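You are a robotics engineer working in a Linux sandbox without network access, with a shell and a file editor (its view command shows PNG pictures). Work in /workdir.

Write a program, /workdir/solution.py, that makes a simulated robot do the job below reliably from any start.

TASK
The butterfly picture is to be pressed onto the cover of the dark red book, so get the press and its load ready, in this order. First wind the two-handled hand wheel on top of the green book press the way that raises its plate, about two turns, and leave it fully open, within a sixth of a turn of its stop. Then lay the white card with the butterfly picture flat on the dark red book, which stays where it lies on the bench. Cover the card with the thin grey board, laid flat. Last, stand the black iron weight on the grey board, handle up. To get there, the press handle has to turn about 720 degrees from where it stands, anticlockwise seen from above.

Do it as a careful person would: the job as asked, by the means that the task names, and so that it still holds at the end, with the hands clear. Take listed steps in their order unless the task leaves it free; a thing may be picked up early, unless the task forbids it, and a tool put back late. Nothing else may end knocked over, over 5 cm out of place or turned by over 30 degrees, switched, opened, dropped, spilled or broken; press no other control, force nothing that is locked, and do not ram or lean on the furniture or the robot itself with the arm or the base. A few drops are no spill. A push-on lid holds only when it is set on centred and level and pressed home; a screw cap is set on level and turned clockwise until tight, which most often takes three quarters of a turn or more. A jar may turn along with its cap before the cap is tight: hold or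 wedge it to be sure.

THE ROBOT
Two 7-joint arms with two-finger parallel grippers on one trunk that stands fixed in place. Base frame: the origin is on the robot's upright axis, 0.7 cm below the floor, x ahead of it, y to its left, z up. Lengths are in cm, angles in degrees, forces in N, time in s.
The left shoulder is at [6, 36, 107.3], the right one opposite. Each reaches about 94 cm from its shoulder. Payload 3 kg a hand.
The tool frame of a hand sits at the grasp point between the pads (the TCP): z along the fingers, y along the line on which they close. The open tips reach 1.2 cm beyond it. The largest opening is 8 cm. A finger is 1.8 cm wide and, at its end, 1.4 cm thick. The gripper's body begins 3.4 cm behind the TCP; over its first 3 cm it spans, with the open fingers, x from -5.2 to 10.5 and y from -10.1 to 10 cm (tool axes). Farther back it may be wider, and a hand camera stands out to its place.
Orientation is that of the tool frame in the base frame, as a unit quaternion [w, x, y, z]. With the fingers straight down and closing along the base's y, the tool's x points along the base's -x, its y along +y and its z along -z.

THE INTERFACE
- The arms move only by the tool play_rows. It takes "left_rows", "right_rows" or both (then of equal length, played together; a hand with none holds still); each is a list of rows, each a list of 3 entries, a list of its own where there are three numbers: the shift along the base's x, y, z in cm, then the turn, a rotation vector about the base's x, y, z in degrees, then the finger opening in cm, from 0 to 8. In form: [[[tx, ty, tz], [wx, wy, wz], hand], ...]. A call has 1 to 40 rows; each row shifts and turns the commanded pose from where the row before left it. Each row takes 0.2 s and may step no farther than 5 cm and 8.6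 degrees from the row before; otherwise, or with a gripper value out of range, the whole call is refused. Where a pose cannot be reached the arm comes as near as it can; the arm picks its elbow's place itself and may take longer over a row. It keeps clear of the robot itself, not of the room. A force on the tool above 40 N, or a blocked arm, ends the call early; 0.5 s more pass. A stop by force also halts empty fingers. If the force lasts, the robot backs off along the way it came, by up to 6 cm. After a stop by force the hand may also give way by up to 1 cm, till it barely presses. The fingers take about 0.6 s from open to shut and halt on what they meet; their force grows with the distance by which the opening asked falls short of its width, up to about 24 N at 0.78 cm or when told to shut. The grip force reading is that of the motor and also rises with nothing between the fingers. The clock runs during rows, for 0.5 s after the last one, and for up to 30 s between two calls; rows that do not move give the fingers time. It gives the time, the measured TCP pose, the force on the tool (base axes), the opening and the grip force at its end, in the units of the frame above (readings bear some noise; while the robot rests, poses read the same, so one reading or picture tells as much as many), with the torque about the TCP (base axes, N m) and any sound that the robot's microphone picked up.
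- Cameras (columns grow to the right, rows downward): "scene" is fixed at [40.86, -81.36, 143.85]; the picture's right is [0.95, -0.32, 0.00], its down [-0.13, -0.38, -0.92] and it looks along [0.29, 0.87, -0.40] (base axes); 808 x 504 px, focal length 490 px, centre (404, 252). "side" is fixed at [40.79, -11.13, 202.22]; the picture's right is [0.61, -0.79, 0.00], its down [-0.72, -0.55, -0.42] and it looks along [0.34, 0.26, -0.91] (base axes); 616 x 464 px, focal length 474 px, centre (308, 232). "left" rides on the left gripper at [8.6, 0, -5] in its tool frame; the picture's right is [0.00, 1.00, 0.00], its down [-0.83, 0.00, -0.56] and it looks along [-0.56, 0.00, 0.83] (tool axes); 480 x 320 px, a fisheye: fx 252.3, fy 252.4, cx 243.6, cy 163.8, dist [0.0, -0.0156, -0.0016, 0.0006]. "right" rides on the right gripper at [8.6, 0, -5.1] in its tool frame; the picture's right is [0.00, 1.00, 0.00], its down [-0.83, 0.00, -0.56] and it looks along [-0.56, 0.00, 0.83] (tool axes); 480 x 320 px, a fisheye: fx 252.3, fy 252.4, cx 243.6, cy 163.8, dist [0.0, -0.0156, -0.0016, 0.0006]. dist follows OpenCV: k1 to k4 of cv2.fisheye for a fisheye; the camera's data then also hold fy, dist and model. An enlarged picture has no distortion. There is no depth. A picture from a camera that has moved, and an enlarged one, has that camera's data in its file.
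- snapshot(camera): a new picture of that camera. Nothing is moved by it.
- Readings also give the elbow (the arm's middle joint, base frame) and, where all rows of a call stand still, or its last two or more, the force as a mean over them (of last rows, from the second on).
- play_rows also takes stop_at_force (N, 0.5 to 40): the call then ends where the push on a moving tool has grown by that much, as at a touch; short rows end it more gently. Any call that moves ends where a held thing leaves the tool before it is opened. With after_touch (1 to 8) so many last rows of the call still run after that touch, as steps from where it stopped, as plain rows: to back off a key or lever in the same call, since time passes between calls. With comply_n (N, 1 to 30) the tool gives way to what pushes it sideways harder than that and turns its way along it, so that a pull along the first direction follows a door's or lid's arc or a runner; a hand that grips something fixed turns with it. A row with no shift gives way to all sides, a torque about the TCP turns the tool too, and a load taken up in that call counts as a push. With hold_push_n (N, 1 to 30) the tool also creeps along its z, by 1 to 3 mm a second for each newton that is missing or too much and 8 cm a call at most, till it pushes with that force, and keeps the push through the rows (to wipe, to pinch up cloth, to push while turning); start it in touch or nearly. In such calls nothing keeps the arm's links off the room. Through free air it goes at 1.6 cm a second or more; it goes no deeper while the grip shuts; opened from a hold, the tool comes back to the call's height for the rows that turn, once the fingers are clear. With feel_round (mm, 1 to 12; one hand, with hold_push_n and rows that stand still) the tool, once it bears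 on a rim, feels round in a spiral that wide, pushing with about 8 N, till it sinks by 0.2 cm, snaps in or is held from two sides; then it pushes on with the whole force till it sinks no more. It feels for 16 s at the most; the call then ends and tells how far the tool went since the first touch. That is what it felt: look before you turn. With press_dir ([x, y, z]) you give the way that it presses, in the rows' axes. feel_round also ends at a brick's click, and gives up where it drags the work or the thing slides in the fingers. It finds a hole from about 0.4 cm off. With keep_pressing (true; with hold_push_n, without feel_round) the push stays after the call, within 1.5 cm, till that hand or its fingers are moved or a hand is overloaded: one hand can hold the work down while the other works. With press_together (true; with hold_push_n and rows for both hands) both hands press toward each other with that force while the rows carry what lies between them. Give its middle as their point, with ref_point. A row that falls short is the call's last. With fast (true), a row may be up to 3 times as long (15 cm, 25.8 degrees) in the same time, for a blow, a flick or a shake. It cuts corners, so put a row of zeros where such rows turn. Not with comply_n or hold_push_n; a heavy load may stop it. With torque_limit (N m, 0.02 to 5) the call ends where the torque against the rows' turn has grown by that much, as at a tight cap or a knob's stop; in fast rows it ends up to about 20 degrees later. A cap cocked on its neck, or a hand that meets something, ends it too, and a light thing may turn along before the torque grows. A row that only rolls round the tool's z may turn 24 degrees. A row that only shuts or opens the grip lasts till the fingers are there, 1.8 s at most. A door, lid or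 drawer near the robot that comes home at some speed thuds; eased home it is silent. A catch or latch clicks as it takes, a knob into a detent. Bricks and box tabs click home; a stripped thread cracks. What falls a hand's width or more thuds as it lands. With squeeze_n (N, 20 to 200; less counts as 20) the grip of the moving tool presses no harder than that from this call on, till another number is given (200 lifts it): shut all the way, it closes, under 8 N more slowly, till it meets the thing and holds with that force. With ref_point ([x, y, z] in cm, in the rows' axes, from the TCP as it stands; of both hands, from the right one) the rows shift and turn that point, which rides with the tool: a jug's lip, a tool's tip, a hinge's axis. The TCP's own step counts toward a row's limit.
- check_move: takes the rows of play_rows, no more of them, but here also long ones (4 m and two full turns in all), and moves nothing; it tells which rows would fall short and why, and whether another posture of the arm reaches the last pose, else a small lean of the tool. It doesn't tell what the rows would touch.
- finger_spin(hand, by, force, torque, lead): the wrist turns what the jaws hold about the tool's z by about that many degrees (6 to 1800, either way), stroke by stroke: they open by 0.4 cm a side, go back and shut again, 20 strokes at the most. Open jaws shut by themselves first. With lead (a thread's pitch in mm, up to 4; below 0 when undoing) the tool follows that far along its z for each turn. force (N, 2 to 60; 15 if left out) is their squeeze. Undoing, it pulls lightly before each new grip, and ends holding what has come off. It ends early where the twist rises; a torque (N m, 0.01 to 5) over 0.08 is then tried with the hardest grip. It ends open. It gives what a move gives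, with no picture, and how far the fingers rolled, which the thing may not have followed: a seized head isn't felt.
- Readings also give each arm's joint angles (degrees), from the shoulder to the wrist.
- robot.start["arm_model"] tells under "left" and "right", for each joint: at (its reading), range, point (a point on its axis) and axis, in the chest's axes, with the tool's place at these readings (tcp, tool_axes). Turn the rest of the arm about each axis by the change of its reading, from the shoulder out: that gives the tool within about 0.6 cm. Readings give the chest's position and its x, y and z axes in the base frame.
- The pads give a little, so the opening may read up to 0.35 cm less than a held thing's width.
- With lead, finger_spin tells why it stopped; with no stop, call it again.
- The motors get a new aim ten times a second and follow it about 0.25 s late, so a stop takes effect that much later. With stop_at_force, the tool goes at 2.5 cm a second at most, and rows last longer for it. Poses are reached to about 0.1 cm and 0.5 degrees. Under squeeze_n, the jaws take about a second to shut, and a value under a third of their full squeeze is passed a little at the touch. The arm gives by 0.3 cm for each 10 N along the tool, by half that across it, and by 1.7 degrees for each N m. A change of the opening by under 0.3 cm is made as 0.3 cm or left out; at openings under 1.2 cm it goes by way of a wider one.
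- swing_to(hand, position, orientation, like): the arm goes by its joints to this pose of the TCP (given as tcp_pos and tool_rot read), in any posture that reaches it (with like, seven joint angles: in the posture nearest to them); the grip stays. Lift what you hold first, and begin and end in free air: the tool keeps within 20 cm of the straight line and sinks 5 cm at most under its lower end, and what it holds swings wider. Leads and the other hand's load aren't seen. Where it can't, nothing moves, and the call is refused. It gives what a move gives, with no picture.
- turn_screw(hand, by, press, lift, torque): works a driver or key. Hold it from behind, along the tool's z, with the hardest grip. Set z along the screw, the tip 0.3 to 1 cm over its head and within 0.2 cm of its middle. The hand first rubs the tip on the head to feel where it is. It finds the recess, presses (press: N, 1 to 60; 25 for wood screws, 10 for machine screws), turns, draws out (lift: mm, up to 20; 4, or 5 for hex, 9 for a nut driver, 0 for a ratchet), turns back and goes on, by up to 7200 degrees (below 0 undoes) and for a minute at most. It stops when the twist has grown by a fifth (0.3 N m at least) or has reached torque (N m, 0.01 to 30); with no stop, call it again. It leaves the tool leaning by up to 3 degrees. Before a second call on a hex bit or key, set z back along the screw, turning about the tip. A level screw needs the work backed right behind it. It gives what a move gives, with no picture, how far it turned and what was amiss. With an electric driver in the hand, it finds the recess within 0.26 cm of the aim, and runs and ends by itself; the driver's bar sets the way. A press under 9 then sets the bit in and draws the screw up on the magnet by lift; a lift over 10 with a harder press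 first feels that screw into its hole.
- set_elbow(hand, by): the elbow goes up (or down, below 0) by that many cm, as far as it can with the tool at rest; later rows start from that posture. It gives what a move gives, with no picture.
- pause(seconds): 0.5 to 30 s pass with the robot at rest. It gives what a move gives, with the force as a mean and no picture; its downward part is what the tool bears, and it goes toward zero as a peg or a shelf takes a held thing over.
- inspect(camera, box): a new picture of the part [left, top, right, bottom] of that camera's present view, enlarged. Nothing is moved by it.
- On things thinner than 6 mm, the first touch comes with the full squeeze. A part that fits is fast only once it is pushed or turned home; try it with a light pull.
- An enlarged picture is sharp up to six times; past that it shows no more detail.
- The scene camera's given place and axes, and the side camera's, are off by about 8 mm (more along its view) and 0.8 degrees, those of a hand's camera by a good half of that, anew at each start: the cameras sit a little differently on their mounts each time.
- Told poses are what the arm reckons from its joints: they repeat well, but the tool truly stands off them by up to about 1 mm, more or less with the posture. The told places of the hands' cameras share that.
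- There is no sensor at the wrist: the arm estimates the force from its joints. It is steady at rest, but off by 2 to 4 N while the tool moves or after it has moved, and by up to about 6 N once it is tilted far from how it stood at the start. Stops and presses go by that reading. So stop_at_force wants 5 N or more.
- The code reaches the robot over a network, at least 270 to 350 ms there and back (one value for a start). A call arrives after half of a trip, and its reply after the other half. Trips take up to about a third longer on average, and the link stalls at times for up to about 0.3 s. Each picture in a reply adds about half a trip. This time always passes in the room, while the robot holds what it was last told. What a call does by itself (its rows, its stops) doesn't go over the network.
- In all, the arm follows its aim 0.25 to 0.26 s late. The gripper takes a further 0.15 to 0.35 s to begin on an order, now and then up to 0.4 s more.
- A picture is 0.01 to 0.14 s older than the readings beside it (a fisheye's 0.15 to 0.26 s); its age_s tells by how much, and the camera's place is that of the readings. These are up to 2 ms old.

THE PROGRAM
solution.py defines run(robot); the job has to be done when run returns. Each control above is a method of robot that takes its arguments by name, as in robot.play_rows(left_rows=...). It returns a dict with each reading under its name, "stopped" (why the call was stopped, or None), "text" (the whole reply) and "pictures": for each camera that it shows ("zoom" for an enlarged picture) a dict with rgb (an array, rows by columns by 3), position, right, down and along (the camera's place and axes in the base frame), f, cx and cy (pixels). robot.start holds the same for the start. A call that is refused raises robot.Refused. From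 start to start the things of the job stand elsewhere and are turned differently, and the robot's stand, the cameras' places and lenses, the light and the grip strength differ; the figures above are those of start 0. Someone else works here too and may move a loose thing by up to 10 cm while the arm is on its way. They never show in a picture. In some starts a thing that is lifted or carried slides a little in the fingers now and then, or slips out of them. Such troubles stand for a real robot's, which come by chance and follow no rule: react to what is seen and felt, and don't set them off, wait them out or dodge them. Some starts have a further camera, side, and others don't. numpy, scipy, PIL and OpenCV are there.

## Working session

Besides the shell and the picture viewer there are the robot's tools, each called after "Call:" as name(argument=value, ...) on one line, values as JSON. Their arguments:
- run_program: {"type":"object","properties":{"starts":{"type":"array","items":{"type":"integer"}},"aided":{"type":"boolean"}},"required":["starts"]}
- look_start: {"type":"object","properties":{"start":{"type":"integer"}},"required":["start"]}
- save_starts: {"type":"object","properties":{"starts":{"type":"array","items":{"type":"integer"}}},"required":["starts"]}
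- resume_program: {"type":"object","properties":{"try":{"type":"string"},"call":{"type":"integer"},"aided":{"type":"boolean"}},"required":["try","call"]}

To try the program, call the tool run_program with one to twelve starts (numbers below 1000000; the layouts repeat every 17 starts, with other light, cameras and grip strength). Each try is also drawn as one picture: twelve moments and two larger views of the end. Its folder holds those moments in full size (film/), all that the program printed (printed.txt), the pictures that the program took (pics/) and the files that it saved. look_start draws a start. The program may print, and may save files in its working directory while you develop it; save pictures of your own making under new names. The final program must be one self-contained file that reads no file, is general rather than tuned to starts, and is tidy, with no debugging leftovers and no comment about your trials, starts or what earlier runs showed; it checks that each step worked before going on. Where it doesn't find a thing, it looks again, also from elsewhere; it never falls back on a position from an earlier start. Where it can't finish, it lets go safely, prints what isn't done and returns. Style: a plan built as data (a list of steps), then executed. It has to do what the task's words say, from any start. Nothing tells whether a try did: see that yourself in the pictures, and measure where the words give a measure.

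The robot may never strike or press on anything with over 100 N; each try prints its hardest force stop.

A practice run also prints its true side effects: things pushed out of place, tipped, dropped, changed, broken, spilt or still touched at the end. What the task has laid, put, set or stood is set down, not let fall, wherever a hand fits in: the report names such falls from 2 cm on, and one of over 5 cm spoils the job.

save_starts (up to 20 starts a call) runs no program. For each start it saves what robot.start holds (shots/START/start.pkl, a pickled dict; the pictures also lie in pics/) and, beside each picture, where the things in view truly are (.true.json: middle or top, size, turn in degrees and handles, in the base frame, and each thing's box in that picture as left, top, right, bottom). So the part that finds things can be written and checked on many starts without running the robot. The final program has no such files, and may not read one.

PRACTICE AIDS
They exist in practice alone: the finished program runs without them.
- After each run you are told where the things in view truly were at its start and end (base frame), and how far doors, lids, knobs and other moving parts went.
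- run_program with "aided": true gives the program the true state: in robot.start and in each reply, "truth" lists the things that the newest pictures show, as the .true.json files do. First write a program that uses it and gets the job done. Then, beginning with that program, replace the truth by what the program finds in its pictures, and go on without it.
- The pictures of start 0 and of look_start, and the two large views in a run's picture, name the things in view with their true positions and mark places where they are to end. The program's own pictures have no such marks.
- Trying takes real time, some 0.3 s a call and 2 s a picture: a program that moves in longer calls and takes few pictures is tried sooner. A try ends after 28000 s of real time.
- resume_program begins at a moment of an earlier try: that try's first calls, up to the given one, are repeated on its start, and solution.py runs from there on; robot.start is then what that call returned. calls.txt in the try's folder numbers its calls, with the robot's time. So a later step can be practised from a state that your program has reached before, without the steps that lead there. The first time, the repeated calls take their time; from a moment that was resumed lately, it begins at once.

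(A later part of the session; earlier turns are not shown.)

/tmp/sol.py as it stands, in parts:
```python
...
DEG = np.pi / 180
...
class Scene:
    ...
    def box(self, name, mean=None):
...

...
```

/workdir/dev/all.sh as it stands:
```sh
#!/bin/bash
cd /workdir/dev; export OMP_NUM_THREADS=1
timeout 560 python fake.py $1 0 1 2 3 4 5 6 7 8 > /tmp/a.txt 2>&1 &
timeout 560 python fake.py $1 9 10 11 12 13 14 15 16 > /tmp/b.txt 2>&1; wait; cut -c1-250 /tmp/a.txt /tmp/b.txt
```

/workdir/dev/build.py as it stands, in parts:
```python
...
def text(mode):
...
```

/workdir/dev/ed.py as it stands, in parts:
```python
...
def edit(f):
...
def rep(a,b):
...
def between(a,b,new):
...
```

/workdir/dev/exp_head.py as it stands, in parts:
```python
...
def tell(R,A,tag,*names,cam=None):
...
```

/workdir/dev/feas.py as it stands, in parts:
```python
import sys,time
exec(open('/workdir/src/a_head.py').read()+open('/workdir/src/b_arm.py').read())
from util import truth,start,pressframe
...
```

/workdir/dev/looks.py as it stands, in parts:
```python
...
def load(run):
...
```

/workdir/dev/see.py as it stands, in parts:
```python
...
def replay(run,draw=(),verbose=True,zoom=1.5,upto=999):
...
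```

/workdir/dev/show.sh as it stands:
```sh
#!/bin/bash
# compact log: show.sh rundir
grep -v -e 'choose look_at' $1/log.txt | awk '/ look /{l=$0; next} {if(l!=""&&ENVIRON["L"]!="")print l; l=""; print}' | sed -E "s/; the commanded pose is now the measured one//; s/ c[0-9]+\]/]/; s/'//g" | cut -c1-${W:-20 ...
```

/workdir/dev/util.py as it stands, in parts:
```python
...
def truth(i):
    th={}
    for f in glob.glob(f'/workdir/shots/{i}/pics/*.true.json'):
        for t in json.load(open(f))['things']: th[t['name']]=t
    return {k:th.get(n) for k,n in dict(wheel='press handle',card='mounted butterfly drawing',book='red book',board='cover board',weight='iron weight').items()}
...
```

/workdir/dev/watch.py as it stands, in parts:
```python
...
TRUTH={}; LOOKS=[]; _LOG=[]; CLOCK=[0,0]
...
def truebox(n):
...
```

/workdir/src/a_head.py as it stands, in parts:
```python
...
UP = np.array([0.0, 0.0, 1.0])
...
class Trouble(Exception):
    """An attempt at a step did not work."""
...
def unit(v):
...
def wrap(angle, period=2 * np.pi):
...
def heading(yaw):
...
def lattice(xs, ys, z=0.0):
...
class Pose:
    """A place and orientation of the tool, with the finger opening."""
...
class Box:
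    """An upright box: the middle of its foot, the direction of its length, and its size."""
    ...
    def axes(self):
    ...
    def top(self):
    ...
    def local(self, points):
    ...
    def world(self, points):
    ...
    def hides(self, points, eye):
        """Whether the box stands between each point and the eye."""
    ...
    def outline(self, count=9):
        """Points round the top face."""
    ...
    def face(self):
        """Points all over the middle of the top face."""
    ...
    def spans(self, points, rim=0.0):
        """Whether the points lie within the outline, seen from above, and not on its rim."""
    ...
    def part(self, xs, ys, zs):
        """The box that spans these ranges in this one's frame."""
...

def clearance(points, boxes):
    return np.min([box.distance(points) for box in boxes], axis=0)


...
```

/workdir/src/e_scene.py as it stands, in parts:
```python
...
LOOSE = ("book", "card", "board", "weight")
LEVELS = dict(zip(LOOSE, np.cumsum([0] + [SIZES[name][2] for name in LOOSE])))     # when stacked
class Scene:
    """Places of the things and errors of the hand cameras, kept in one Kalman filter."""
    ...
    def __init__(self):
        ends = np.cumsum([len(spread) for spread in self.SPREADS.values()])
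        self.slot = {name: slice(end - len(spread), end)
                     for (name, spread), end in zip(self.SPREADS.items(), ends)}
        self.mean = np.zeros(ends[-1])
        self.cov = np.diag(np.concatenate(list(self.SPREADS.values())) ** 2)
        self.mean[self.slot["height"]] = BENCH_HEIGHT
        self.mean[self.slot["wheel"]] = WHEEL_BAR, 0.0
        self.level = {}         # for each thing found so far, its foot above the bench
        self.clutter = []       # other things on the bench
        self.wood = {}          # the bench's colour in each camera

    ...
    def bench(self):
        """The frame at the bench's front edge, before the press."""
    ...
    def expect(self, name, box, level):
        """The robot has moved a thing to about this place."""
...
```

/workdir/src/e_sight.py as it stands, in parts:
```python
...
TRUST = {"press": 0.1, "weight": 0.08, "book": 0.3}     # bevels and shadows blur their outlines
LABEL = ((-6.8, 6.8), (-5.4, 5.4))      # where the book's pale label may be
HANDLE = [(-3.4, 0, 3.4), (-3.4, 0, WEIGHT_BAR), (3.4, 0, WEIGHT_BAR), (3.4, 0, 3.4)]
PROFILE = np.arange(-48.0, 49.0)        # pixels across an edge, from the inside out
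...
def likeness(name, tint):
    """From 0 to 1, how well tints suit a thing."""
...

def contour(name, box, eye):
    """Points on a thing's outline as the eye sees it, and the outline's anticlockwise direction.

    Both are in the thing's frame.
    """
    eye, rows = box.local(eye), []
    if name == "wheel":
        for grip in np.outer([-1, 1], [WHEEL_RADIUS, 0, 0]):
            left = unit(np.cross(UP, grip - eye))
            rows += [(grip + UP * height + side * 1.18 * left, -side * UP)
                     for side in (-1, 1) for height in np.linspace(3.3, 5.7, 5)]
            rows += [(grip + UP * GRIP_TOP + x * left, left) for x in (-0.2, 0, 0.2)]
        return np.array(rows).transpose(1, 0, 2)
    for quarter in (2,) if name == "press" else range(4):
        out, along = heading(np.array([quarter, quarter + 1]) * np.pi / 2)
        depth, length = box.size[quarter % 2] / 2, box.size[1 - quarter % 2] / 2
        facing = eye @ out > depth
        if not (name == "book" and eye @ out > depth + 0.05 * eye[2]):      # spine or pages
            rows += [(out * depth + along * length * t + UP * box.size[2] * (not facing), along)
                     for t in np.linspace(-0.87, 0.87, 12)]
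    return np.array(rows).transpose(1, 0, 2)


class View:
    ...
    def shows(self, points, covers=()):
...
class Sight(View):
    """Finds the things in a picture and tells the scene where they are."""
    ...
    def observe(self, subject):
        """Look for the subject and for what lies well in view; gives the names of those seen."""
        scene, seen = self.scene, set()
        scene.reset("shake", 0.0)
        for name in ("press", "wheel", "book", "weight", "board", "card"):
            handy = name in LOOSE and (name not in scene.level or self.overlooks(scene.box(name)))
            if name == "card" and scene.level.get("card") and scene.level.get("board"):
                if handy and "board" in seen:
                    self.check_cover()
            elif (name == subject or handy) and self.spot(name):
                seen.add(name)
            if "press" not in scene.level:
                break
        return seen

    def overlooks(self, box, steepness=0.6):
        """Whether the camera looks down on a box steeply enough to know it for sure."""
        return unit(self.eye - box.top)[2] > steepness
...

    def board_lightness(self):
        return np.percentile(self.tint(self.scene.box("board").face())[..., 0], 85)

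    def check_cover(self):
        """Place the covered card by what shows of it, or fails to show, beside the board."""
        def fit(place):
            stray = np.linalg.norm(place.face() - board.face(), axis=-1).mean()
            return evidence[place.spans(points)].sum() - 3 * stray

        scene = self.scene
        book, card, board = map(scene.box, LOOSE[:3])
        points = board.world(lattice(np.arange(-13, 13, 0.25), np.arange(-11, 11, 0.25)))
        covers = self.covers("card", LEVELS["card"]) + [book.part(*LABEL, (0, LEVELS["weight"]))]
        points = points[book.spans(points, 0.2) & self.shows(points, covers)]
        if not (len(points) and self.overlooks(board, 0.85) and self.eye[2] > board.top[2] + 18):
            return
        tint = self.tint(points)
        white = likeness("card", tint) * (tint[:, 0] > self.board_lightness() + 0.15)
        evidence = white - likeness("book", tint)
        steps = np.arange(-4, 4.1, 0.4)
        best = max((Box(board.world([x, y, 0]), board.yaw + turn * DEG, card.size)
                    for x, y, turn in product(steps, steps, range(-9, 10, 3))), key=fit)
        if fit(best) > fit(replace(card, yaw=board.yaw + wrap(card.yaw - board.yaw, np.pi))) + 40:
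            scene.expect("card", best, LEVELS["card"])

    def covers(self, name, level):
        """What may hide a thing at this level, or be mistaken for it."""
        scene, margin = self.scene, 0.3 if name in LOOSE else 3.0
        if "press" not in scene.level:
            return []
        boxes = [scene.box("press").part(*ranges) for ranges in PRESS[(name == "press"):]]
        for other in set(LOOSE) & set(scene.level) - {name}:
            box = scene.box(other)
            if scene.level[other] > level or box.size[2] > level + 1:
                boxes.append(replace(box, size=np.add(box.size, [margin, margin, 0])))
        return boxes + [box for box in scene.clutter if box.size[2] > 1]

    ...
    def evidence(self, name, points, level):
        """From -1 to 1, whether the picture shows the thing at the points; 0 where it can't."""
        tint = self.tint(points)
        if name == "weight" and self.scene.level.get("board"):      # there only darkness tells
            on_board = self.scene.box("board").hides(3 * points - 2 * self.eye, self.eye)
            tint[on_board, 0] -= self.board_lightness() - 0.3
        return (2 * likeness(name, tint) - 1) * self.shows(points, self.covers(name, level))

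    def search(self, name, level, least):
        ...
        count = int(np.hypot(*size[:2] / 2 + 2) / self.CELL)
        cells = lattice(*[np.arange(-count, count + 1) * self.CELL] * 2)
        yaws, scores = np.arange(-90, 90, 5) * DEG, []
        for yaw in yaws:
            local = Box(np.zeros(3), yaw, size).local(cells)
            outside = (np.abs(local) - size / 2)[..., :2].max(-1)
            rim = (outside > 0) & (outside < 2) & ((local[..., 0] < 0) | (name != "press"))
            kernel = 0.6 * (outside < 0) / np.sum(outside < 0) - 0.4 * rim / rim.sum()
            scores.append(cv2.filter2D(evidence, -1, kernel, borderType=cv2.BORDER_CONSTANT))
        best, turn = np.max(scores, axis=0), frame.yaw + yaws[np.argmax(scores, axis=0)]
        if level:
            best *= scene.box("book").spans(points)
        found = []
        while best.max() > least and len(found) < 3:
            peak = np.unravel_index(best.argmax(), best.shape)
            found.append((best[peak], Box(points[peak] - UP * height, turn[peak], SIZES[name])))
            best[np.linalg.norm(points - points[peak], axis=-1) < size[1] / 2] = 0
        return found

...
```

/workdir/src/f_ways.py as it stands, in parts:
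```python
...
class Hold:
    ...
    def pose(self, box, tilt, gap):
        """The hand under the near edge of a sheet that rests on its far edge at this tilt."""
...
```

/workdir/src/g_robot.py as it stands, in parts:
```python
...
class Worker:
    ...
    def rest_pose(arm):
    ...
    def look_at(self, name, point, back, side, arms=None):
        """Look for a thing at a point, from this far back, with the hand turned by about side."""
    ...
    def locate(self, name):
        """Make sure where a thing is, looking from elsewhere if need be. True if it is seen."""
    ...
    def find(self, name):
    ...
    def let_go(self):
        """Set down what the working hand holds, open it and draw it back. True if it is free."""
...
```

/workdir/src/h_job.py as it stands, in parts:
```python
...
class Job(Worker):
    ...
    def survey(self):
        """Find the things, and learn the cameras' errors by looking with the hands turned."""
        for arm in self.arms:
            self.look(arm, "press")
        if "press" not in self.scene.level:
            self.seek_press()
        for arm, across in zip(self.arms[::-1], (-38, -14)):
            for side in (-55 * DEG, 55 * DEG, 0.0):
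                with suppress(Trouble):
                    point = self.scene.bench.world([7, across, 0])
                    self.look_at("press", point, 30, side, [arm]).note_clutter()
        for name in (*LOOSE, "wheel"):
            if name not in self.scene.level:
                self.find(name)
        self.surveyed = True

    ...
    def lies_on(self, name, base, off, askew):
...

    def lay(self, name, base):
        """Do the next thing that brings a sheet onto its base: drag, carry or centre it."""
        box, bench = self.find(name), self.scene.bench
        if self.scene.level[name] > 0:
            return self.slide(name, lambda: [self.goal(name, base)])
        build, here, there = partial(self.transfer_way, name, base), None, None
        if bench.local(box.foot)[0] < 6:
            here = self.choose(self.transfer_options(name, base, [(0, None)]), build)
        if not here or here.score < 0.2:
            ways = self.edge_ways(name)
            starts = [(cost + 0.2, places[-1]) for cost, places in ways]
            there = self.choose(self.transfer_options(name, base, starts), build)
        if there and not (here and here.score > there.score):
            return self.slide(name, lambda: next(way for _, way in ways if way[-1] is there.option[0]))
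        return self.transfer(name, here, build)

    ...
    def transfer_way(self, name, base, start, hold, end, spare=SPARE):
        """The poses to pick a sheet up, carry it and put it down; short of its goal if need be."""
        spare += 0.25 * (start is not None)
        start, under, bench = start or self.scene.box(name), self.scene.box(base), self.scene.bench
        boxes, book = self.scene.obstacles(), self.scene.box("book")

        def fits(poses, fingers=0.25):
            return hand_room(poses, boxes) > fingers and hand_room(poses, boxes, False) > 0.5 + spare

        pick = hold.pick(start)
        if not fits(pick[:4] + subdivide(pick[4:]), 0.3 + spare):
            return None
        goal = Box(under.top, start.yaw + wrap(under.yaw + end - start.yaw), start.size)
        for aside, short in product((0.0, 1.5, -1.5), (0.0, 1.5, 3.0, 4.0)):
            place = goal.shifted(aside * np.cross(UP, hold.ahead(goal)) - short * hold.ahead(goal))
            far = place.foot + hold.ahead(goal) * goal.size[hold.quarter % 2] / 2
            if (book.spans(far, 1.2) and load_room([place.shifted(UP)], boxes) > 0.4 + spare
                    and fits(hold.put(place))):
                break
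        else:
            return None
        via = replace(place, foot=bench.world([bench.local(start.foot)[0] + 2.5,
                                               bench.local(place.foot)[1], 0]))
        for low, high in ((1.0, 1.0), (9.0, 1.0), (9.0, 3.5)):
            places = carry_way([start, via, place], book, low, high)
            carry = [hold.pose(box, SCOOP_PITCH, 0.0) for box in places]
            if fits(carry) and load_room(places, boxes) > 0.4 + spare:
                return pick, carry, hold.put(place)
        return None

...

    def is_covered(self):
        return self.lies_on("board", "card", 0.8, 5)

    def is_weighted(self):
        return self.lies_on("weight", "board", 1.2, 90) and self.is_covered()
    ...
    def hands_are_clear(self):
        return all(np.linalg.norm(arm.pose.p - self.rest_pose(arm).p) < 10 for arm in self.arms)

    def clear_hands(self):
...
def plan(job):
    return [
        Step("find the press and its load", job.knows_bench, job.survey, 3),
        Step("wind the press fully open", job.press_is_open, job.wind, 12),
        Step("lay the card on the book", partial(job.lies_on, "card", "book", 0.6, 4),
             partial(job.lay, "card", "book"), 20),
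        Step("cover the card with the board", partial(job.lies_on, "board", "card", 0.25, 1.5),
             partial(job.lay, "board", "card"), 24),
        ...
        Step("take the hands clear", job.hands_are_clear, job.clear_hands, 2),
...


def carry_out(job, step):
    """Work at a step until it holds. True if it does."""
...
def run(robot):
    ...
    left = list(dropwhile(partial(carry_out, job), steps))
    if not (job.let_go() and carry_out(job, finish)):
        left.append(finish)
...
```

```bash
cd /workdir/dev && cat see.py looks.py ed.py watch.py | cut -c1-260; ls ../shots | wc -l
```

```text
# replay looks through the vision: see.py run [indices to draw]
import sys,time; A=sys.argv[1:]; sys.argv=['x']
from build import text
open('/tmp/sol.py','w').write(text('watch')); exec(compile(text('watch'),'/tmp/sol.py','exec'))
from util import tile,gam,start,truth; from looks import load
import types,os
if os.environ.get('X'): exec(os.environ['X'])
NOTES=[]
Sight.note=lambda s,*a:NOTES.append(a)
_abs=absorb; SUR=[]
def absorb(scene,misses,*a,**k):
    r=_abs(scene,misses,*a,**k)
    if not k and NOTES[-1][0] not in dict(SUR): SUR.append((NOTES[-1][0],r[2]))
    return r
SC=[None]
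def getlooks(run):
    if run.isdigit():
        s=start(int(run)); T={k:v for k,v in truth(int(run)).items() if v}; L=[]
        for n in('left','right'):
            w,x,y,z=s[n+'_tool_rot']; L.append(dict(pic=s['pictures'][n],name=n,pose=(np.array(s[n+'_tcp_pos']),Rotation.from_quat([x,y,z,w]).as_matrix(),8.0),truth=T,fresh=list(T),call=0))
        return L
    return load(run)
FACE=[]
Sight.note2=lambda s,n,*a:FACE.append((n,n in TRUTH and np.linalg.norm(NOTES[-1][1].foot-truebox(n).foot)<3,*a))
def subjects(i,l,sc):
    if i<8: return 'press'
    p=l['pose'][0]+l['pose'][1][:,2]*8; best=None
    for n in l['fresh']:
        if n=='book' or n=='card' and sc.level.get('board'): continue
        t=truebox(n).foot; d=min(np.linalg.norm(t-l['pose'][0]-l['pose'][1][:,2]*k) for k in(0,5,10,15,20))
        if best is None or d<best[0]: best=(d,n)
    return best[1]
def replay(run,draw=(),verbose=True,zoom=1.5,upto=999):
    sc=SC[0]=Scene(); ims=[]; prev={}; P=None; E=[]; rng=np.random.default_rng(1)
    for i,l in enumerate(getlooks(run)[:upto+1]):
        TRUTH.clear(); TRUTH.update(l['truth'])
        if 'state' in l and not os.environ.get('FREE'): sc.mean,sc.cov,sc.level=[copy(x) for x in l['state']]
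        else:
          for n in l['fresh']:
            t=truebox(n)
            if n=='wheel':
                if n in prev and n in sc.level and abs(t.foot[2]-prev[n].foot[2])>0.05: sc.turn_wheel((t.foot[2]-prev[n].foot[2])*2*np.pi)
            elif n in prev and n in sc.level and (np.linalg.norm(t.foot-prev[n].foot)>0.1 or abs(wrap(t.yaw-prev[n].yaw))>0.02):
                b=t.shifted(rng.normal(size=3)*0.4); sc.expect(n,b,LEVELS[n] if t.foot[2]>truebox('book').foot[2]+1 else 0.0)
            prev[n]=t
        if P is None and 'wheel' in TRUTH and 'book' in TRUTH: w=truebox('wheel'); P=Box(np.append(w.foot[:2],truebox('book').foot[2]),w.yaw-np.pi/2,SIZES['press'])
        arm=types.SimpleNamespace(name=l['name'],pose=Pose(l['pose'][0],l['pose'][1],8),width=l['pose'][2])
        NOTES.clear(); SUR.clear(); t0=time.time(); v=Sight(sc,arm,l['pic']); seen=v.observe(l.get('subject') or subjects(i,l,sc)); 2<=i<8 and v.note_clutter(); out=[]
        sur=dict(SUR); last={a[0]:a for a in NOTES}
        for n in('press','wheel')+LOOSE:
            st='%d/%d'%(last[n][5].sum(),last[n][4].sum()) if n in last else ''
            if n in seen:
                b=sc.box(n); t=P if n=='press' else truebox(n) if n in l['fresh'] else None
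                if t is not None:
                    e=[*(b.foot-t.foot)@(P or sc.bench).axes.T,wrap(b.yaw-t.yaw,np.pi)/DEG]; E.append((i,n,*e,sur[n]))
                    out.append('%s %s[%.2f %.2f %s%.1f]'%(n[:3],st,e[0],e[1],'z%.2f '%e[2] if n=='wheel' else '',e[3])+('!%.0f'%sur[n] if sur[n]>15 else ''))
                else: out.append('%s %s'%(n[:3],st)+(' %.2f'%sc.value('edge')[0] if n=='edge' else ''))
            elif n in last: out.append('(%s %s)'%(n[:3].upper(),st))
            elif n in l['fresh'] and n!='wheel' and v.overlooks(truebox(n)) and v.shows(truebox(n).outline()).mean()>0.5 and not(n=='card' and sc.level.get('board')): out.append('(%s)'%n.upper())
        if verbose: print(i,l['name'][0],'%.1fs'%(time.time()-t0),'z%.2f'%(sc.value('height')[0]-P.foot[2]) if P else '',*out)
        if i in draw:
            im=gam(l['pic']['rgb']).astype(np.float32); im[v.free<.5]*=[.7,.7,1]; im=cv2.resize(im.astype(np.uint8),None,fx=zoom,fy=zoom,interpolation=cv2.INTER_CUBIC)
            pt=lambda p:tuple(int(x) for x in ((p+.5)*zoom-.5)*8)
            for n,box,points,shown,due,found,pixel,mean in NOTES:
                for p,s,f,q in zip(v.pixels(points,mean),shown,found,pixel):
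                    cv2.circle(im,pt(q if f else p),10,(0,255,0) if f else (255,0,255) if s else (80,80,255),-1,cv2.LINE_AA,3)
            for b in sc.clutter:
                for z in(0,b.size[2]): cv2.polylines(im,[np.array([pt(p) for p in v.pixels(b.outline()-z*UP)])],True,(255,255,0),1,cv2.LINE_AA,3)
            cv2.putText(im,'%s %d'%(run,i),(2,12),0,0.45,(255,255,0)); ims.append(im)
    return sc,P,E,ims
if __name__=='__main__':
    sc,P,E,ims=replay(A[0],list(map(int,A[1:])),not os.environ.get('Q'))
    for c in('left','right'): print(c,sc.value(c)[:3],sc.value(c)[3:]/DEG)
    print('clutter',*[(b.size[2],P.local(b.foot)[:2]) for b in sc.clutter])
    if ims: tile(ims,2,'/workdir/pics/m.png')
import pickle,cv2,numpy as np,glob
def load(run):
    L=pickle.load(open(f'/workdir/runs/{run}/looks.pkl','rb'))
    for l in L:
        if l['pic']['rgb'].ndim<3: l['pic']['rgb']=cv2.imdecode(l['pic']['rgb'],1)
    return L
if __name__=='__main__':
    import sys; from util import *
    L=load(sys.argv[1]); idx=list(map(int,sys.argv[3:])) or range(len(L)); s=float(sys.argv[2])
    ims=[]
    for i in idx:
        im=cv2.resize(gam(L[i]['pic']['rgb']),None,fx=s,fy=s,interpolation=cv2.INTER_AREA if s<1 else cv2.INTER_CUBIC); cv2.putText(im,'%d c%d'%(i,L[i]['call']),(2,12),0,0.45,(255,255,0)); ims.append(im)
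    tile(ims,min(len(ims),int(1500/(480*s))),'/workdir/pics/m.png'); print(len(L))
fn=None
def edit(f):
    global s,fn
    if fn: open(fn,'w').write(s)
    fn=f and '/workdir/'+(f if '/' in f else 'src/'+f)
    if fn: s=open(fn).read()
def rep(a,b):
    global s
    assert s.count(a)==1,(a,s.count(a))
    s=s.replace(a,b)
def between(a,b,new):
    global s
    assert s.count(a)==1,(a,s.count(a))
    i=s.index(a); j=s.index(b,i)
    s=s[:i]+new+s[j:]
# ---- development wrapper: logs to log.txt and keeps the looks
import pickle as _pk, time as _time
np.set_printoptions(precision=2,suppress=True,linewidth=200)
_NAMES={'press handle':'wheel','mounted butterfly drawing':'card','red book':'book','cover board':'board','iron weight':'weight'}
TRUTH={}; LOOKS=[]; _LOG=[]; CLOCK=[0,0]
def log(*a):
    _LOG.append('[%d t%.0f c%.0f] '%(CLOCK[1],CLOCK[0],_time.process_time())+' '.join(map(str,a)))
    if ECHO: print(_LOG[-1],flush=True)
ECHO=False
class Spy:
    def __init__(s,r):
        s.r=r; s.start=r.start; s.Refused=r.Refused; s.note(r.start)
    def note(s,rep):
        CLOCK[0]=rep.get('t',CLOCK[0]); s.last=rep
        s.fresh={_NAMES[t['name']]:t for t in rep.get('truth') or () if t['name'] in _NAMES}; TRUTH.update(s.fresh)
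    def __getattr__(s,n):
        def f(**k):
            rep=getattr(s.r,n)(**k); CLOCK[1]+=1; s.note(rep)
            if rep.get('stopped') and 'as was asked' not in rep['stopped']: log('  STOP',n,rep['stopped'][:150])
            snd=[l for l in rep.get('text','').split('\n') if 'heard' in l.lower()]
            if snd: log('  SOUND',snd)
            return rep
        return f
def _wrap(cls,name,after=None,before=None):
    old=getattr(cls,name)
    def new(self,*a,**k):
        if before: before(self,*a,**k)
        try: r=old(self,*a,**k)
        except Trouble as e:
            if name in('wind','lay','weigh_down','survey','lies_on'): log('TROUBLE',name,e)
            raise
        if after: after(self,r,*a,**k)
        return r
    setattr(cls,name,new)
def _fmt(o):
    if isinstance(o,Hold): return 'Hold(q%d a%.1f s%.0f r%d)'%(o.quarter,o.aside,o.skew/DEG,o.roll)
    if isinstance(o,Box): return _bx(o)
    if isinstance(o,np.ndarray): return 'R(%.0f,%.0f,%+.0f)'%(bearing(o[:,2])/DEG,-np.arcsin(o[2,2])/DEG,o[2,0])
    if isinstance(o,tuple): return '/'.join('%.0f'%(x/DEG) for x in o)
    return '%.2f'%o if isinstance(o,float) else str(o)
def _bx(b): B=JOB[0].scene.bench; return '(%.2f %.2f %.2f %.1f)'%(*B.local(b.foot),wrap(b.yaw-B.yaw,np.pi)/DEG)
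JOB=[None]
def truebox(n):
    t=TRUTH[n]
    if n=='wheel':
        h=np.array(t['handles']); return Box(np.array(t['pivot']),bearing(h[0]-h[1]),SIZES[n])
    return Box(np.array(t['centre'][:2]+[t['foot_top_z'][0]]),t['yaw']*DEG+(np.pi/2 if n in('book','board') else 0),SIZES[n])
_ST=[None]
def _looked(self,r,arm,subject):
    rep=self.robot.last; out=[]
    if 'pictures' in rep and rep['pictures']:
        pic=rep['pictures'][arm.name]; pic=pic and dict(pic,rgb=cv2.imencode('.png',pic['rgb'])[1])
        LOOKS.append(dict(pic=pic,name=arm.name,pose=(arm.pose.p,arm.pose.R,arm.width),truth=dict(TRUTH),fresh=list(self.robot.fresh),call=CLOCK[1],subject=subject,state=_ST[0]))
    for n in sorted(self.seen):
        if n=='press': continue
        b=self.scene.box(n); s=n+_bx(b)
        if n in self.robot.fresh and not getattr(self.scene,'cheat',0):
            t=truebox(n); s+='e[%.2f %.2f %.2f %.1f]'%(*(b.foot-t.foot),wrap(b.yaw-t.yaw,np.pi)/DEG)
        if n=='wheel' and n in TRUTH: s+='now %s turned %.0f'%(TRUTH[n]['now'],self.turned/DEG)
        out.append(s)
    log(' look',arm.name,*out)
    if subject not in self.seen and subject!='press': log('  MISSED',subject,len(LOOKS)-1)
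_wrap(Worker,'look',_looked,before=lambda s,*a:_ST.__setitem__(0,(s.scene.mean.copy(),s.scene.cov.copy(),dict(s.scene.level))))
_wrap(Worker,'choose',lambda s,c,o,b,*a,**k:log(' choose',getattr(b,'func',b).__qualname__.split('.')[1],c and ('%.2f'%c.score,c.arm.name,'swing %.0f'%(np.abs(c.posture-c.arm.q).max()/DEG) if c.swing else '',' '.join(map(_fmt,c.option)))))
for _n in('wind','lay','weigh_down','survey','lies_on'): _wrap(Job,_n)
_wrap(Job,'slide',before=lambda s,n,p:log('slide',n,_bx(s.scene.box(n)),'->',*map(_bx,p())))
_wrap(Job,'transfer',before=lambda s,n,*a:log('transfer',n))
_wrap(Job,'stand',before=lambda s,*a:log('stand'))
_wrap(Job,'carry',after=lambda s,r,arm,n,p:log(' carried',n,arm.width,arm.squeeze,arm.force,'to',_bx(s.scene.box(n))))
_wrap(Scene,'touched',before=lambda s,n,h:log(' touched',n,'%.2f'%(h-s.box(n).top[2])))
_wrap(Arm,'swing',after=lambda s,r,q:np.abs(q-s.q).max()>6*DEG and log('  swing err %.0f'%(np.abs(q-s.q).max()/DEG)))
_wrap(Arm,'move',after=lambda s,r,*p,**k:k.get('step')==0.5 and log(' dragged',s.force,'z %.2f'%(s.pose.p[2]-p[-1].p[2])))
_wrap(Arm,'draw_back',after=lambda s,r,g:log(' drew back',g,s.gap,s.force))
_fw=fit_weight
def fit_weight(*a):
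    f,ax=_fw(*a); t=TRUTH.get('weight'); B=JOB[0].scene.bench
    log(' fit',B.local(f+ax[2]*3.82),'tilt %.0f'%np.degrees(np.arccos(ax[2,2])),'euler',Rotation.from_matrix(B.axes@ax.T).as_euler('ZYX',degrees=True),t and ('true',B.local(np.array(t['centre'])),t['tilt'],t['yaw']-B.yaw/DEG),len(LOOKS)); return f,ax
_F=[]
_wrap(Scene,'turn_wheel',before=lambda s,g:JOB[0] and _F.append('%.0f:%s%.1f'%(g/DEG,np.round(JOB[0].active.force@Box(0,bearing(JOB[0].active.pose.p-s.box('wheel').foot),0).axes.T).astype(int),JOB[0].active.width)))
_wrap(Job,'wind',after=lambda s,r:(log('stroke turned %.0f effort %.0f'%(s.turned/DEG,s.effort),np.degrees(s.stops),*_F),_F.clear()))
_wrap(Job,'__init__',before=lambda s,r:JOB.__setitem__(0,s))
_run=run
def run(robot):
    try: _run(Spy(robot))
    finally:
        if all(n in TRUTH for n in LOOSE) and JOB[0]: log('TRUE',*[n+str(truebox(b).local(truebox(n).foot))+'%.0f/%s'%(wrap(truebox(n).yaw-truebox(b).yaw,np.pi)/DEG,TRUTH[n].get('tilt')) for b,n in zip(LOOSE,LOOSE[1:])],'wheel',TRUTH['wheel']['now'])
        log('end'); open('log.txt','w').write('\n'.join(_LOG)+'\n'); _pk.dump(LOOKS,open('looks.pkl','wb'))
53
```

```bash
cd /workdir/dev && cat > press.py <<'E'
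import sys,os; B=sys.argv[1:] or sorted(os.listdir('/workdir/shots'),key=int)
from see import *
D=[];R=[]
for run in B:
    sc,P,E,_=replay(run,verbose=False)
    if P is None: print(run,'no truth'); continue
    yaw=wrap(P.yaw,np.pi); D.append((P.foot@heading(yaw),yaw/DEG,*P.foot[:2]))
    e=[x for x in E if x[1]=='press']
    if 'press' not in sc.level: print(run,'not found'); continue
    b=sc.box('press'); d=np.linalg.norm((b.foot-P.foot)[:2]); a=wrap(b.yaw-yaw)/DEG; R.append((d,abs(a)))
    if d>2 or abs(a)>3: print(run,'%.1f %.1f'%(d,a),[x[0] for x in e])
print(np.min(D,0),np.max(D,0),np.percentile(R,[50,95,100],axis=0).T,len(R))
E
export OMP_NUM_THREADS=1; time python press.py
```

```text
18 11.4 91.6 [0]
52 11.9 90.0 [0]
208 2.0 0.2 [0]
1001 13.6 87.0 [0]
[79.04 -6.39 37.6  13.3 ] [87.44 51.94 89.4  79.5 ] [[ 0.82  5.76 13.59]
 [ 0.34 35.42 91.59]] 53
real	1m7.040s
user	1m6.536s
sys	0m0.326s
```

```bash
cd /workdir/dev && cat > /tmp/e.py <<'E'
from ed import *
edit('e_sight.py')
rep("""            scores.append(cv2.filter2D(evidence, -1, kernel, borderType=cv2.BORDER_CONSTANT))
""","""            scores.append(cv2.filter2D(evidence, -1, kernel, borderType=cv2.BORDER_CONSTANT))
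            if name == "press":     # the robot stands before the bench, not in it
                scores[-1] *= points @ heading(yaw) > BENCH_FRONT + 30
""")
edit(None)
E
python /tmp/e.py 2>&1 || (cp /tmp/e.py e_.py && python e_.py); export OMP_NUM_THREADS=1; time python press.py
```

```text
Traceback (most recent call last):
  File "/tmp/e.py", line 1, in <module>
    from ed import *
ModuleNotFoundError: No module named 'ed'
208 2.0 0.2 [0]
[79.04 -6.39 37.6  13.3 ] [87.44 51.94 89.4  79.5 ] [[0.8  1.63 2.02]
 [0.31 0.67 1.01]] 53
real	1m4.197s
user	1m3.915s
sys	0m0.248s
```

```bash
cd /workdir/dev && cat > e_.py <<'E'
from ed import *
edit('h_job.py')
rep("""with the hands turned.\"\"\"
        for arm in self.arms:""","""with the hands turned.\"\"\"
        if self.active:             # an attempt has failed, so what it found is in doubt
            self.clear_hands()
            self.scene, self.active = Scene(), None
        for arm in self.arms:""")
rep("""            if name not in self.scene.level:
                self.find(name)
        self.surveyed""","""            if not (name in self.scene.level or self.locate(name)):
                raise Trouble(f"the {name} is not to be seen")
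        self.surveyed""")
rep("""        return all(np.linalg.norm(arm.pose.p - self.rest_pose(arm).p) < 10 for arm in self.arms)
""","""        away = [np.linalg.norm(arm.pose.p - self.rest_pose(arm).p) for arm in self.arms]
        return not self.active or max(away) < 10
""")
edit(None)
E
python e_.py; cd ..; L=1 dev/show.sh runs/035_start54 | sed -n '/transfer board/,$p' | head -40
```

```text
[233 t536] transfer board
[239 t544]  look right board(1.70 -47.58 0.00 60.8)e[-0.03 -0.00 -0.06 -0.2]
[243 t561]  carried board 0.16 36.7 [-2.1 -1.8 -0.1] to (13.67 -29.23 3.55 89.4)
[247 t569]  look right board(16.11 -29.36 3.55 -89.8)e[0.02 0.10 -0.00 0.2] book(16.81 -29.00 0.00 -0.0)e[-0.04 0.08 -0.05 -0.1] weight(24.78 -43.09 0.00 -28.4)e[0.10 0.03 -0.05 -0.4]
[247 t569] slide board (16.11 -29.36 3.55 -89.8) -> (16.80 -29.05 3.55 -89.9)
[247 t569]  choose slide (0.80, right, swing 82, 1.00 0.00 -0.11 1.50 1 6.50)
[255 t588]  look right board(16.13 -29.38 3.55 -89.6)e[0.05 0.08 -0.01 0.3]
[255 t588]  touched board 0.02
[256 t589]  dragged [-3.3 -1.1  6.4] z -0.01
[259 t593]  look right board(16.70 -29.13 3.55 89.9)e[0.03 0.07 -0.00 -0.2] book(16.81 -29.00 0.00 -0.0)e[-0.04 0.08 -0.05 -0.1] weight(24.78 -43.09 0.00 -28.3)e[0.10 0.03 -0.05 -0.3]
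[259 t593] stand
[259 t593]  choose stand (0.78, right, swing 61, (16.70 -29.13 3.80 89.9) 0.49 90/90 -1 3.60)
[265 t602]  look right book(16.81 -29.01 0.00 -0.1)e[-0.05 0.08 -0.05 -0.1] weight(24.77 -43.08 0.00 -28.1)e[0.08 0.04 -0.05 -0.1]
[269 t614]  carried weight 0.0 28.3 [  0.8   0.  -13.5] to (16.59 -29.09 3.80 89.5)
[273 t624]  drew back 4.4 4.4 [ 1.2  1.5 -0.9]
[275 t626]  look right board(16.68 -29.17 3.55 89.9)e[-0.01 0.03 0.00 -0.2] book(16.81 -29.01 0.00 -0.1)e[-0.06 0.08 -0.05 -0.1] weight(16.71 -29.13 3.80 -89.0)e[-0.07 0.06 -0.05 1.0]
[278 t634]  drew back 8.0 8.0 [ 0.5  1.1 -1.9]
[283 t644] TRUE card[-1.07  0.59  3.4 ]83/0 board[0.31 1.3  0.1 ]7/0 weight[-0.01  0.1   0.3 ]0/0 wheel 0.2
[283 t644] end
```

```bash
cd /workdir/dev && python - <<'E'
from looks import load
L=load('035_start54'); print([(i,l['call'],l['subject']) for i,l in enumerate(L)][-14:])
E
python looks.py 035_start54 1.5 20 21 22 23
```

```text
[(28, 218, 'card'), (29, 222, 'card'), (30, 224, 'board'), (31, 228, 'board'), (32, 233, 'board'), (33, 237, 'board'), (34, 239, 'board'), (35, 247, 'board'), (36, 251, 'board'), (37, 255, 'board'), (38, 259, 'board'), (39, 263, 'weight'), (40, 265, 'weight'), (41, 275, 'weight')]
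42
```

```bash
cd /workdir/dev && python looks.py 035_start54 1.5 29 35 38 41
```

```text
42
```

View /workdir/pics/m.png

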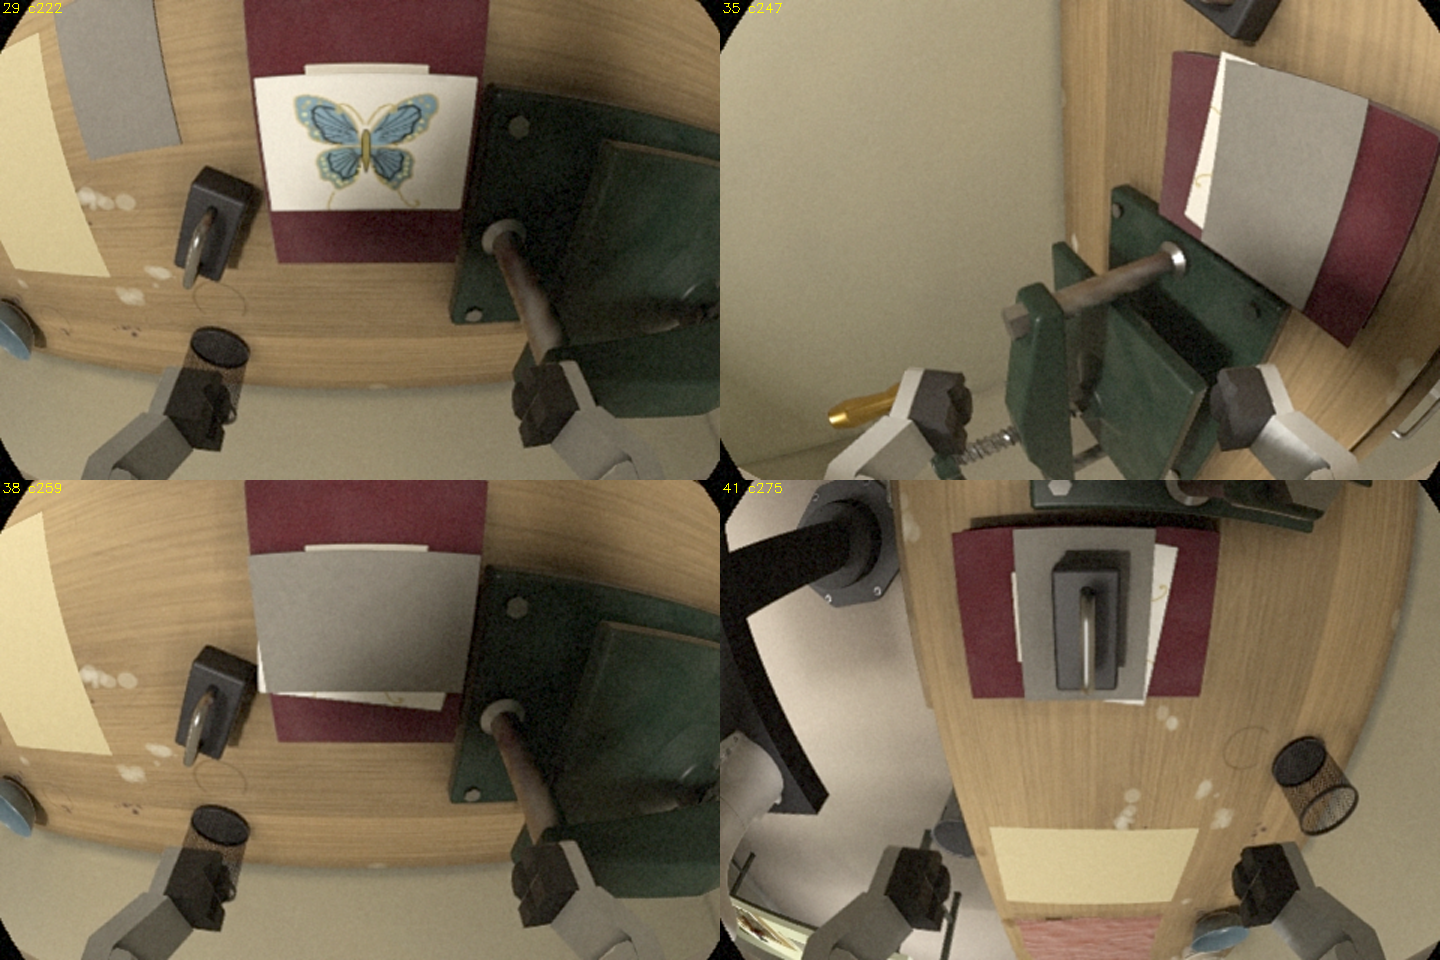

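```bash
cd /workdir/dev && cat > e_.py <<'E'
from ed import *
edit('e_sight.py')
rep("""LABEL = ((-6.8, 6.8), (-5.4, 5.4))      # where the book's pale label may be
""","")
rep("""            if "press" not in scene.level:
                break
        return seen
""","""            if "press" not in scene.level:
                break
        if "book" in seen and not any(scene.level.values()):
            self.note_label()
        return seen
""")
between("    def board_lightness(self):","    def covers(self, name, level):",'''    def note_label(self):
        """Record toward which end of the bare book its pale label lies."""
        book = self.scene.box("book")
        for toward in (book.axes[0], -book.axes[0]):
            points = label(book, toward).face()
            pale = 1 - likeness("book", self.tint(points))
            self.scene.label += toward * pale[self.shows(points, self.covers("book", 0.0))].sum()

    def check_cover(self):
        """Place the covered card by what shows of it, or fails to show, beside the board."""
        def fit(place):
            stray = np.linalg.norm(place.face() - board.face(), axis=-1).mean()
            return evidence[place.spans(points)].sum() - 3 * stray

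        scene = self.scene
        book, card, board = map(scene.box, LOOSE[:3])
        points = board.world(lattice(np.arange(-13, 13, 0.25), np.arange(-11, 11, 0.25)))
        pages = grown(book, 0.3).hides(2 * points - self.eye, self.eye) & ~book.spans(points, 0.2)
        points = points[self.shows(points, self.covers("card", LEVELS["card"]))
                        & ~pages & ~label(book, scene.label).spans(points)]
        if not (len(points) and self.overlooks(board, 0.85) and self.eye[2] > board.top[2] + 18):
            return
        inner = np.array(board.size) / 2 - [1, 1, 0]
        tint, grey = (self.tint(at) for at in (points, board.world(board.local(points).clip(-inner, inner))))
        evidence = likeness("card", tint) * (1 + (tint[:, 0] > grey[:, 0] + 0.2)) - 1
        steps = np.arange(-4, 4.1, 0.4)
        best = max((Box(board.world([x, y, 0]), board.yaw + turn * DEG, card.size)
                    for x, y, turn in product(steps, steps, range(-9, 10, 3))), key=fit)
        if fit(best) > fit(replace(card, yaw=board.yaw + wrap(card.yaw - board.yaw, np.pi))) + 40:
            scene.expect("card", best, LEVELS["card"])

''')
rep("""            on_board = self.scene.box("board").hides(3 * points - 2 * self.eye, self.eye)
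            tint[on_board, 0] -= self.board_lightness() - 0.3
""","""            board = self.scene.box("board")
            grey = np.percentile(self.tint(board.face())[..., 0], 85)
            tint[board.hides(3 * points - 2 * self.eye, self.eye), 0] -= grey - 0.3
""")
rep("""        scene, margin = self.scene, 0.3 if name in LOOSE else 3.0
""","""        scene, margin = self.scene, 0.15 if name in LOOSE else 1.5
""")
rep("""boxes.append(replace(box, size=np.add(box.size, [margin, margin, 0])))""","boxes.append(grown(box, margin))")
rep('''def contour(name, box, eye):''','''def label(book, toward):
    """The part of the book that bears its label, if that lies this way from its middle."""
    return book.part(np.copysign((2.4, 6.6), toward @ book.axes[0]), (-4.9, 4.9), (0, book.size[2]))


def contour(name, box, eye):''')
edit('a_head.py')
rep('''def clearance(points, boxes):''','''def grown(box, margin):
    return replace(box, size=np.add(box.size, [2 * margin, 2 * margin, 0]))


def clearance(points, boxes):''')
edit('e_scene.py')
rep("""        self.wood = {}  ""","""        self.label = 0 * UP     # the way from the book's middle to its label
        self.wood = {}  """)
edit('h_job.py')
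rep("((1.0, 1.0), (9.0, 1.0), (9.0, 3.5))","((1.0, 1.8), (9.0, 1.8), (9.0, 3.5))")
edit(None)
E
python e_.py
cat > cover.py <<'E'
import sys,glob,os,types; runs=sys.argv[1:]; sys.argv=['x']
from build import text
src=text('watch'); a='        if fit(best) > '; assert a in src
src=src.replace(a,'        gained(self,fit,best,card,board,points,evidence)\n'+a)
if os.environ.get('ALL'): src=src.replace('self.overlooks(board, 0.85) and self.eye[2] > board.top[2] + 18','True')
exec(src); from looks import load
np.set_printoptions(precision=1,suppress=True,linewidth=220)
def err(a,b): return np.linalg.norm((replace(a,yaw=b.yaw+wrap(a.yaw-b.yaw,np.pi)).outline()-b.outline())[:,:2],axis=1).max()
def gained(s,fit,best,card,board,points,evidence):
    t=truebox('card')
    GAIN.append((fit(best)-fit(replace(card, yaw=board.yaw + wrap(card.yaw - board.yaw, np.pi))),s.eye[2]-board.top[2],unit(s.eye-board.top)[2]*10,err(card,t),err(best,t),i))
for run in runs:
    run=run.split('/')[-1]
    GAIN=[]; sc=Scene()
    try: L=load(run)
    except Exception: continue
    for i,l in enumerate(L):
        if i>=8 and not(l['state'][2].get('board') and l['state'][2].get('card')): continue
        TRUTH.update(l['truth'])
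        sc.mean,sc.cov,sc.level=l['state']; v=Sight(sc,types.SimpleNamespace(name=l['name'],pose=Pose(l['pose'][0],l['pose'][1],8),width=l['pose'][2]),l['pic']); v.observe(l['subject'])
    G=np.array(GAIN); print(run,'label %.0f'%(sc.label@sc.bench.axes[0]),len(G),*[g for g in G if g[0]>float(os.environ.get("T",12)) or g[3]>0.8],flush=True)
E
export OMP_NUM_THREADS=1; (python cover.py ../runs/035_* ../runs/018_start1* > /tmp/a.txt 2>&1 &  python cover.py ../runs/020_* ../runs/018_start[2-9]* > /tmp/b.txt 2>&1; wait); cat /tmp/a.txt /tmp/b.txt
```

```text
035_start24 label -1211 4
035_start25 label -946 3
035_start51 label -1685 5
035_start52 label -3 0
035_start53 label -53 5
035_start54 label -1653 4 [227.4  25.6   9.2   2.4   0.4  36. ] [127.6  25.3   9.2   2.4   0.5  38. ] [184.3  27.    9.5   2.4   0.5  39. ] [191.   30.7   9.5   2.4   0.5  41. ]
035_start55 label -1695 3
035_start56 label -1606 3
035_start57 label -1583 3
035_start60 label -1498 5
035_start61 label 1261 3
035_start62 label -1676 3
018_start10 label 1259 4
018_start11 label -1678 3
018_start12 label -1723 0
018_start14 label -1601 5
018_start15 label -1688 1
018_start16 label 1700 4
018_start18 label -1624 2
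020_start20 label -1730 5
020_start29 label -1553 3
020_start34 label -1701 4
020_start35 label -1718 3
020_start36 label -51 4
020_start39 label -1699 4
020_start41 label -1253 6 [117.8  25.9   9.3   2.5   0.1  37. ]
020_start42 label -1080 4
020_start43 label -1528 2
020_start44 label 1236 3
020_start47 label -1529 5 [377.   26.1   9.3   5.    1.3  34. ]
020_start48 label -1655 3 [12.9 26.2  9.3  0.1  0.4 40. ]
018_start24 label -1210 5 [12.7 26.1  9.3  0.1  0.4 39. ]
018_start25 label -948 4
018_start3 label -1688 0
018_start5 label -1651 3
018_start6 label -1605 3
```

```bash
cd /workdir/dev; export OMP_NUM_THREADS=1 ALL=1 T=20; (python cover.py ../runs/035_* ../runs/018_start1* > /tmp/a.txt 2>&1 &  python cover.py ../runs/020_* ../runs/018_start[2-9]* > /tmp/b.txt 2>&1; wait); cat /tmp/a.txt /tmp/b.txt | grep '\['
```

```text
035_start25 label -946 6 [38.7 21.7  8.1  0.2  0.4 32. ]
035_start54 label -1653 5 [282.3  22.5   8.1   2.4   0.6  35. ] [227.4  25.6   9.2   2.4   0.4  36. ] [127.6  25.3   9.2   2.4   0.5  38. ] [184.3  27.    9.5   2.4   0.5  39. ] [191.   30.7   9.5   2.4   0.5  41. ]
035_start56 label -1606 5 [31.7 22.2  8.3  0.1  0.7 31. ]
020_start39 label -1699 11 [20.9 33.4  8.5  0.2  1.2 41. ]
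020_start41 label -1253 9 [117.8  25.9   9.3   2.5   0.1  37. ]
020_start47 label -1529 9 [154.9   6.4   6.    0.2   5.3  33. ] [377.   26.1   9.3   5.    1.3  34. ]
```

```bash
cd /workdir/dev && cat > e_.py <<'E'
from ed import *
edit('e_sight.py')
rep("""                if handy and "board" in seen:
                    self.check_cover()
""","""                if "board" in seen and self.check_cover():
                    seen.add(name)
""")
rep('''beside the board."""
        def fit''','''beside the board.

        True if this view can tell.
        """
        def fit''')
rep("""self.eye[2] > board.top[2] + 18):
            return
""","""self.eye[2] > board.top[2] + 18):
            return False
""")
rep("""            scene.expect("card", best, LEVELS["card"])
""","""            scene.expect("card", best, LEVELS["card"])
        return True
""")
edit('h_job.py')
rep('''    def is_covered(self):
        return self.lies_on("board", "card", 0.8, 5)

''','')
rep('''    def lay(self, name, base):''','''    def is_covered(self, off=0.8, askew=5):
        """Whether the board lies on the card; a steep view tells if it has pushed the card away."""
        if not self.lies_on("board", "card", off, askew):
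            return False
        if "card" not in self.seen:
            with suppress(Trouble):
                self.look_at("board", self.scene.box("board").top, 22, 0.0)
        return self.lies_on("board", "card", off, askew)

    def lay(self, name, base):''')
rep('''partial(job.lies_on, "board", "card", 0.25, 1.5)''','partial(job.is_covered, 0.25, 1.5)')
rep("if not (job.let_go() and carry_out(job, finish)):","if (left and not job.let_go()) or not carry_out(job, finish):")
edit(None)
E
python e_.py; cat truthscene.py | head -50; ./all.sh 0 | grep -v '\[\]$'; python build.py watch
```

```text
class Sight:
    def __init__(s,scene,*a): s.scene=scene
    def note_clutter(s): pass
    def observe(s,*a): return _observe(s.scene)
def _observe(self):
    self.cheat=1; fresh=JOB[0].robot.fresh
    if 'wheel' not in TRUTH or 'book' not in TRUTH: return set()
    w=truebox('wheel'); z=truebox('book').foot[2]
    if 'press' not in self.level:
        self.reset('press',[*w.foot[:2],w.yaw-np.pi/2]); self.mean[self.slot['height']]=z; self.cov[self.slot['height'],self.slot['height']]=1e-4
        self.reset('wheel',[w.foot[2]-z,w.yaw]); P=self.box('press')
        self.clutter=[P.part((15,24),(-54.5,-45.5),(0,10)),P.part((-22,8),(-80.5,-59.3),(0,0.05))]
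    for n in fresh:
        t=truebox(n)
        if n=='wheel': self.mean[self.slot[n]][1]+=wrap(t.yaw-self.box(n).yaw,np.pi); continue
        yaw=self.box(n).yaw if n in self.level else t.yaw
        lv=t.foot[2]-z; lv=0 if lv<1 else 3.4+dict(card=0,board=.15,weight=.4)[n]
        self.reset(n,[*t.foot[:2],yaw+wrap(t.yaw-yaw,np.pi)],lv)
    return set(fresh)
```

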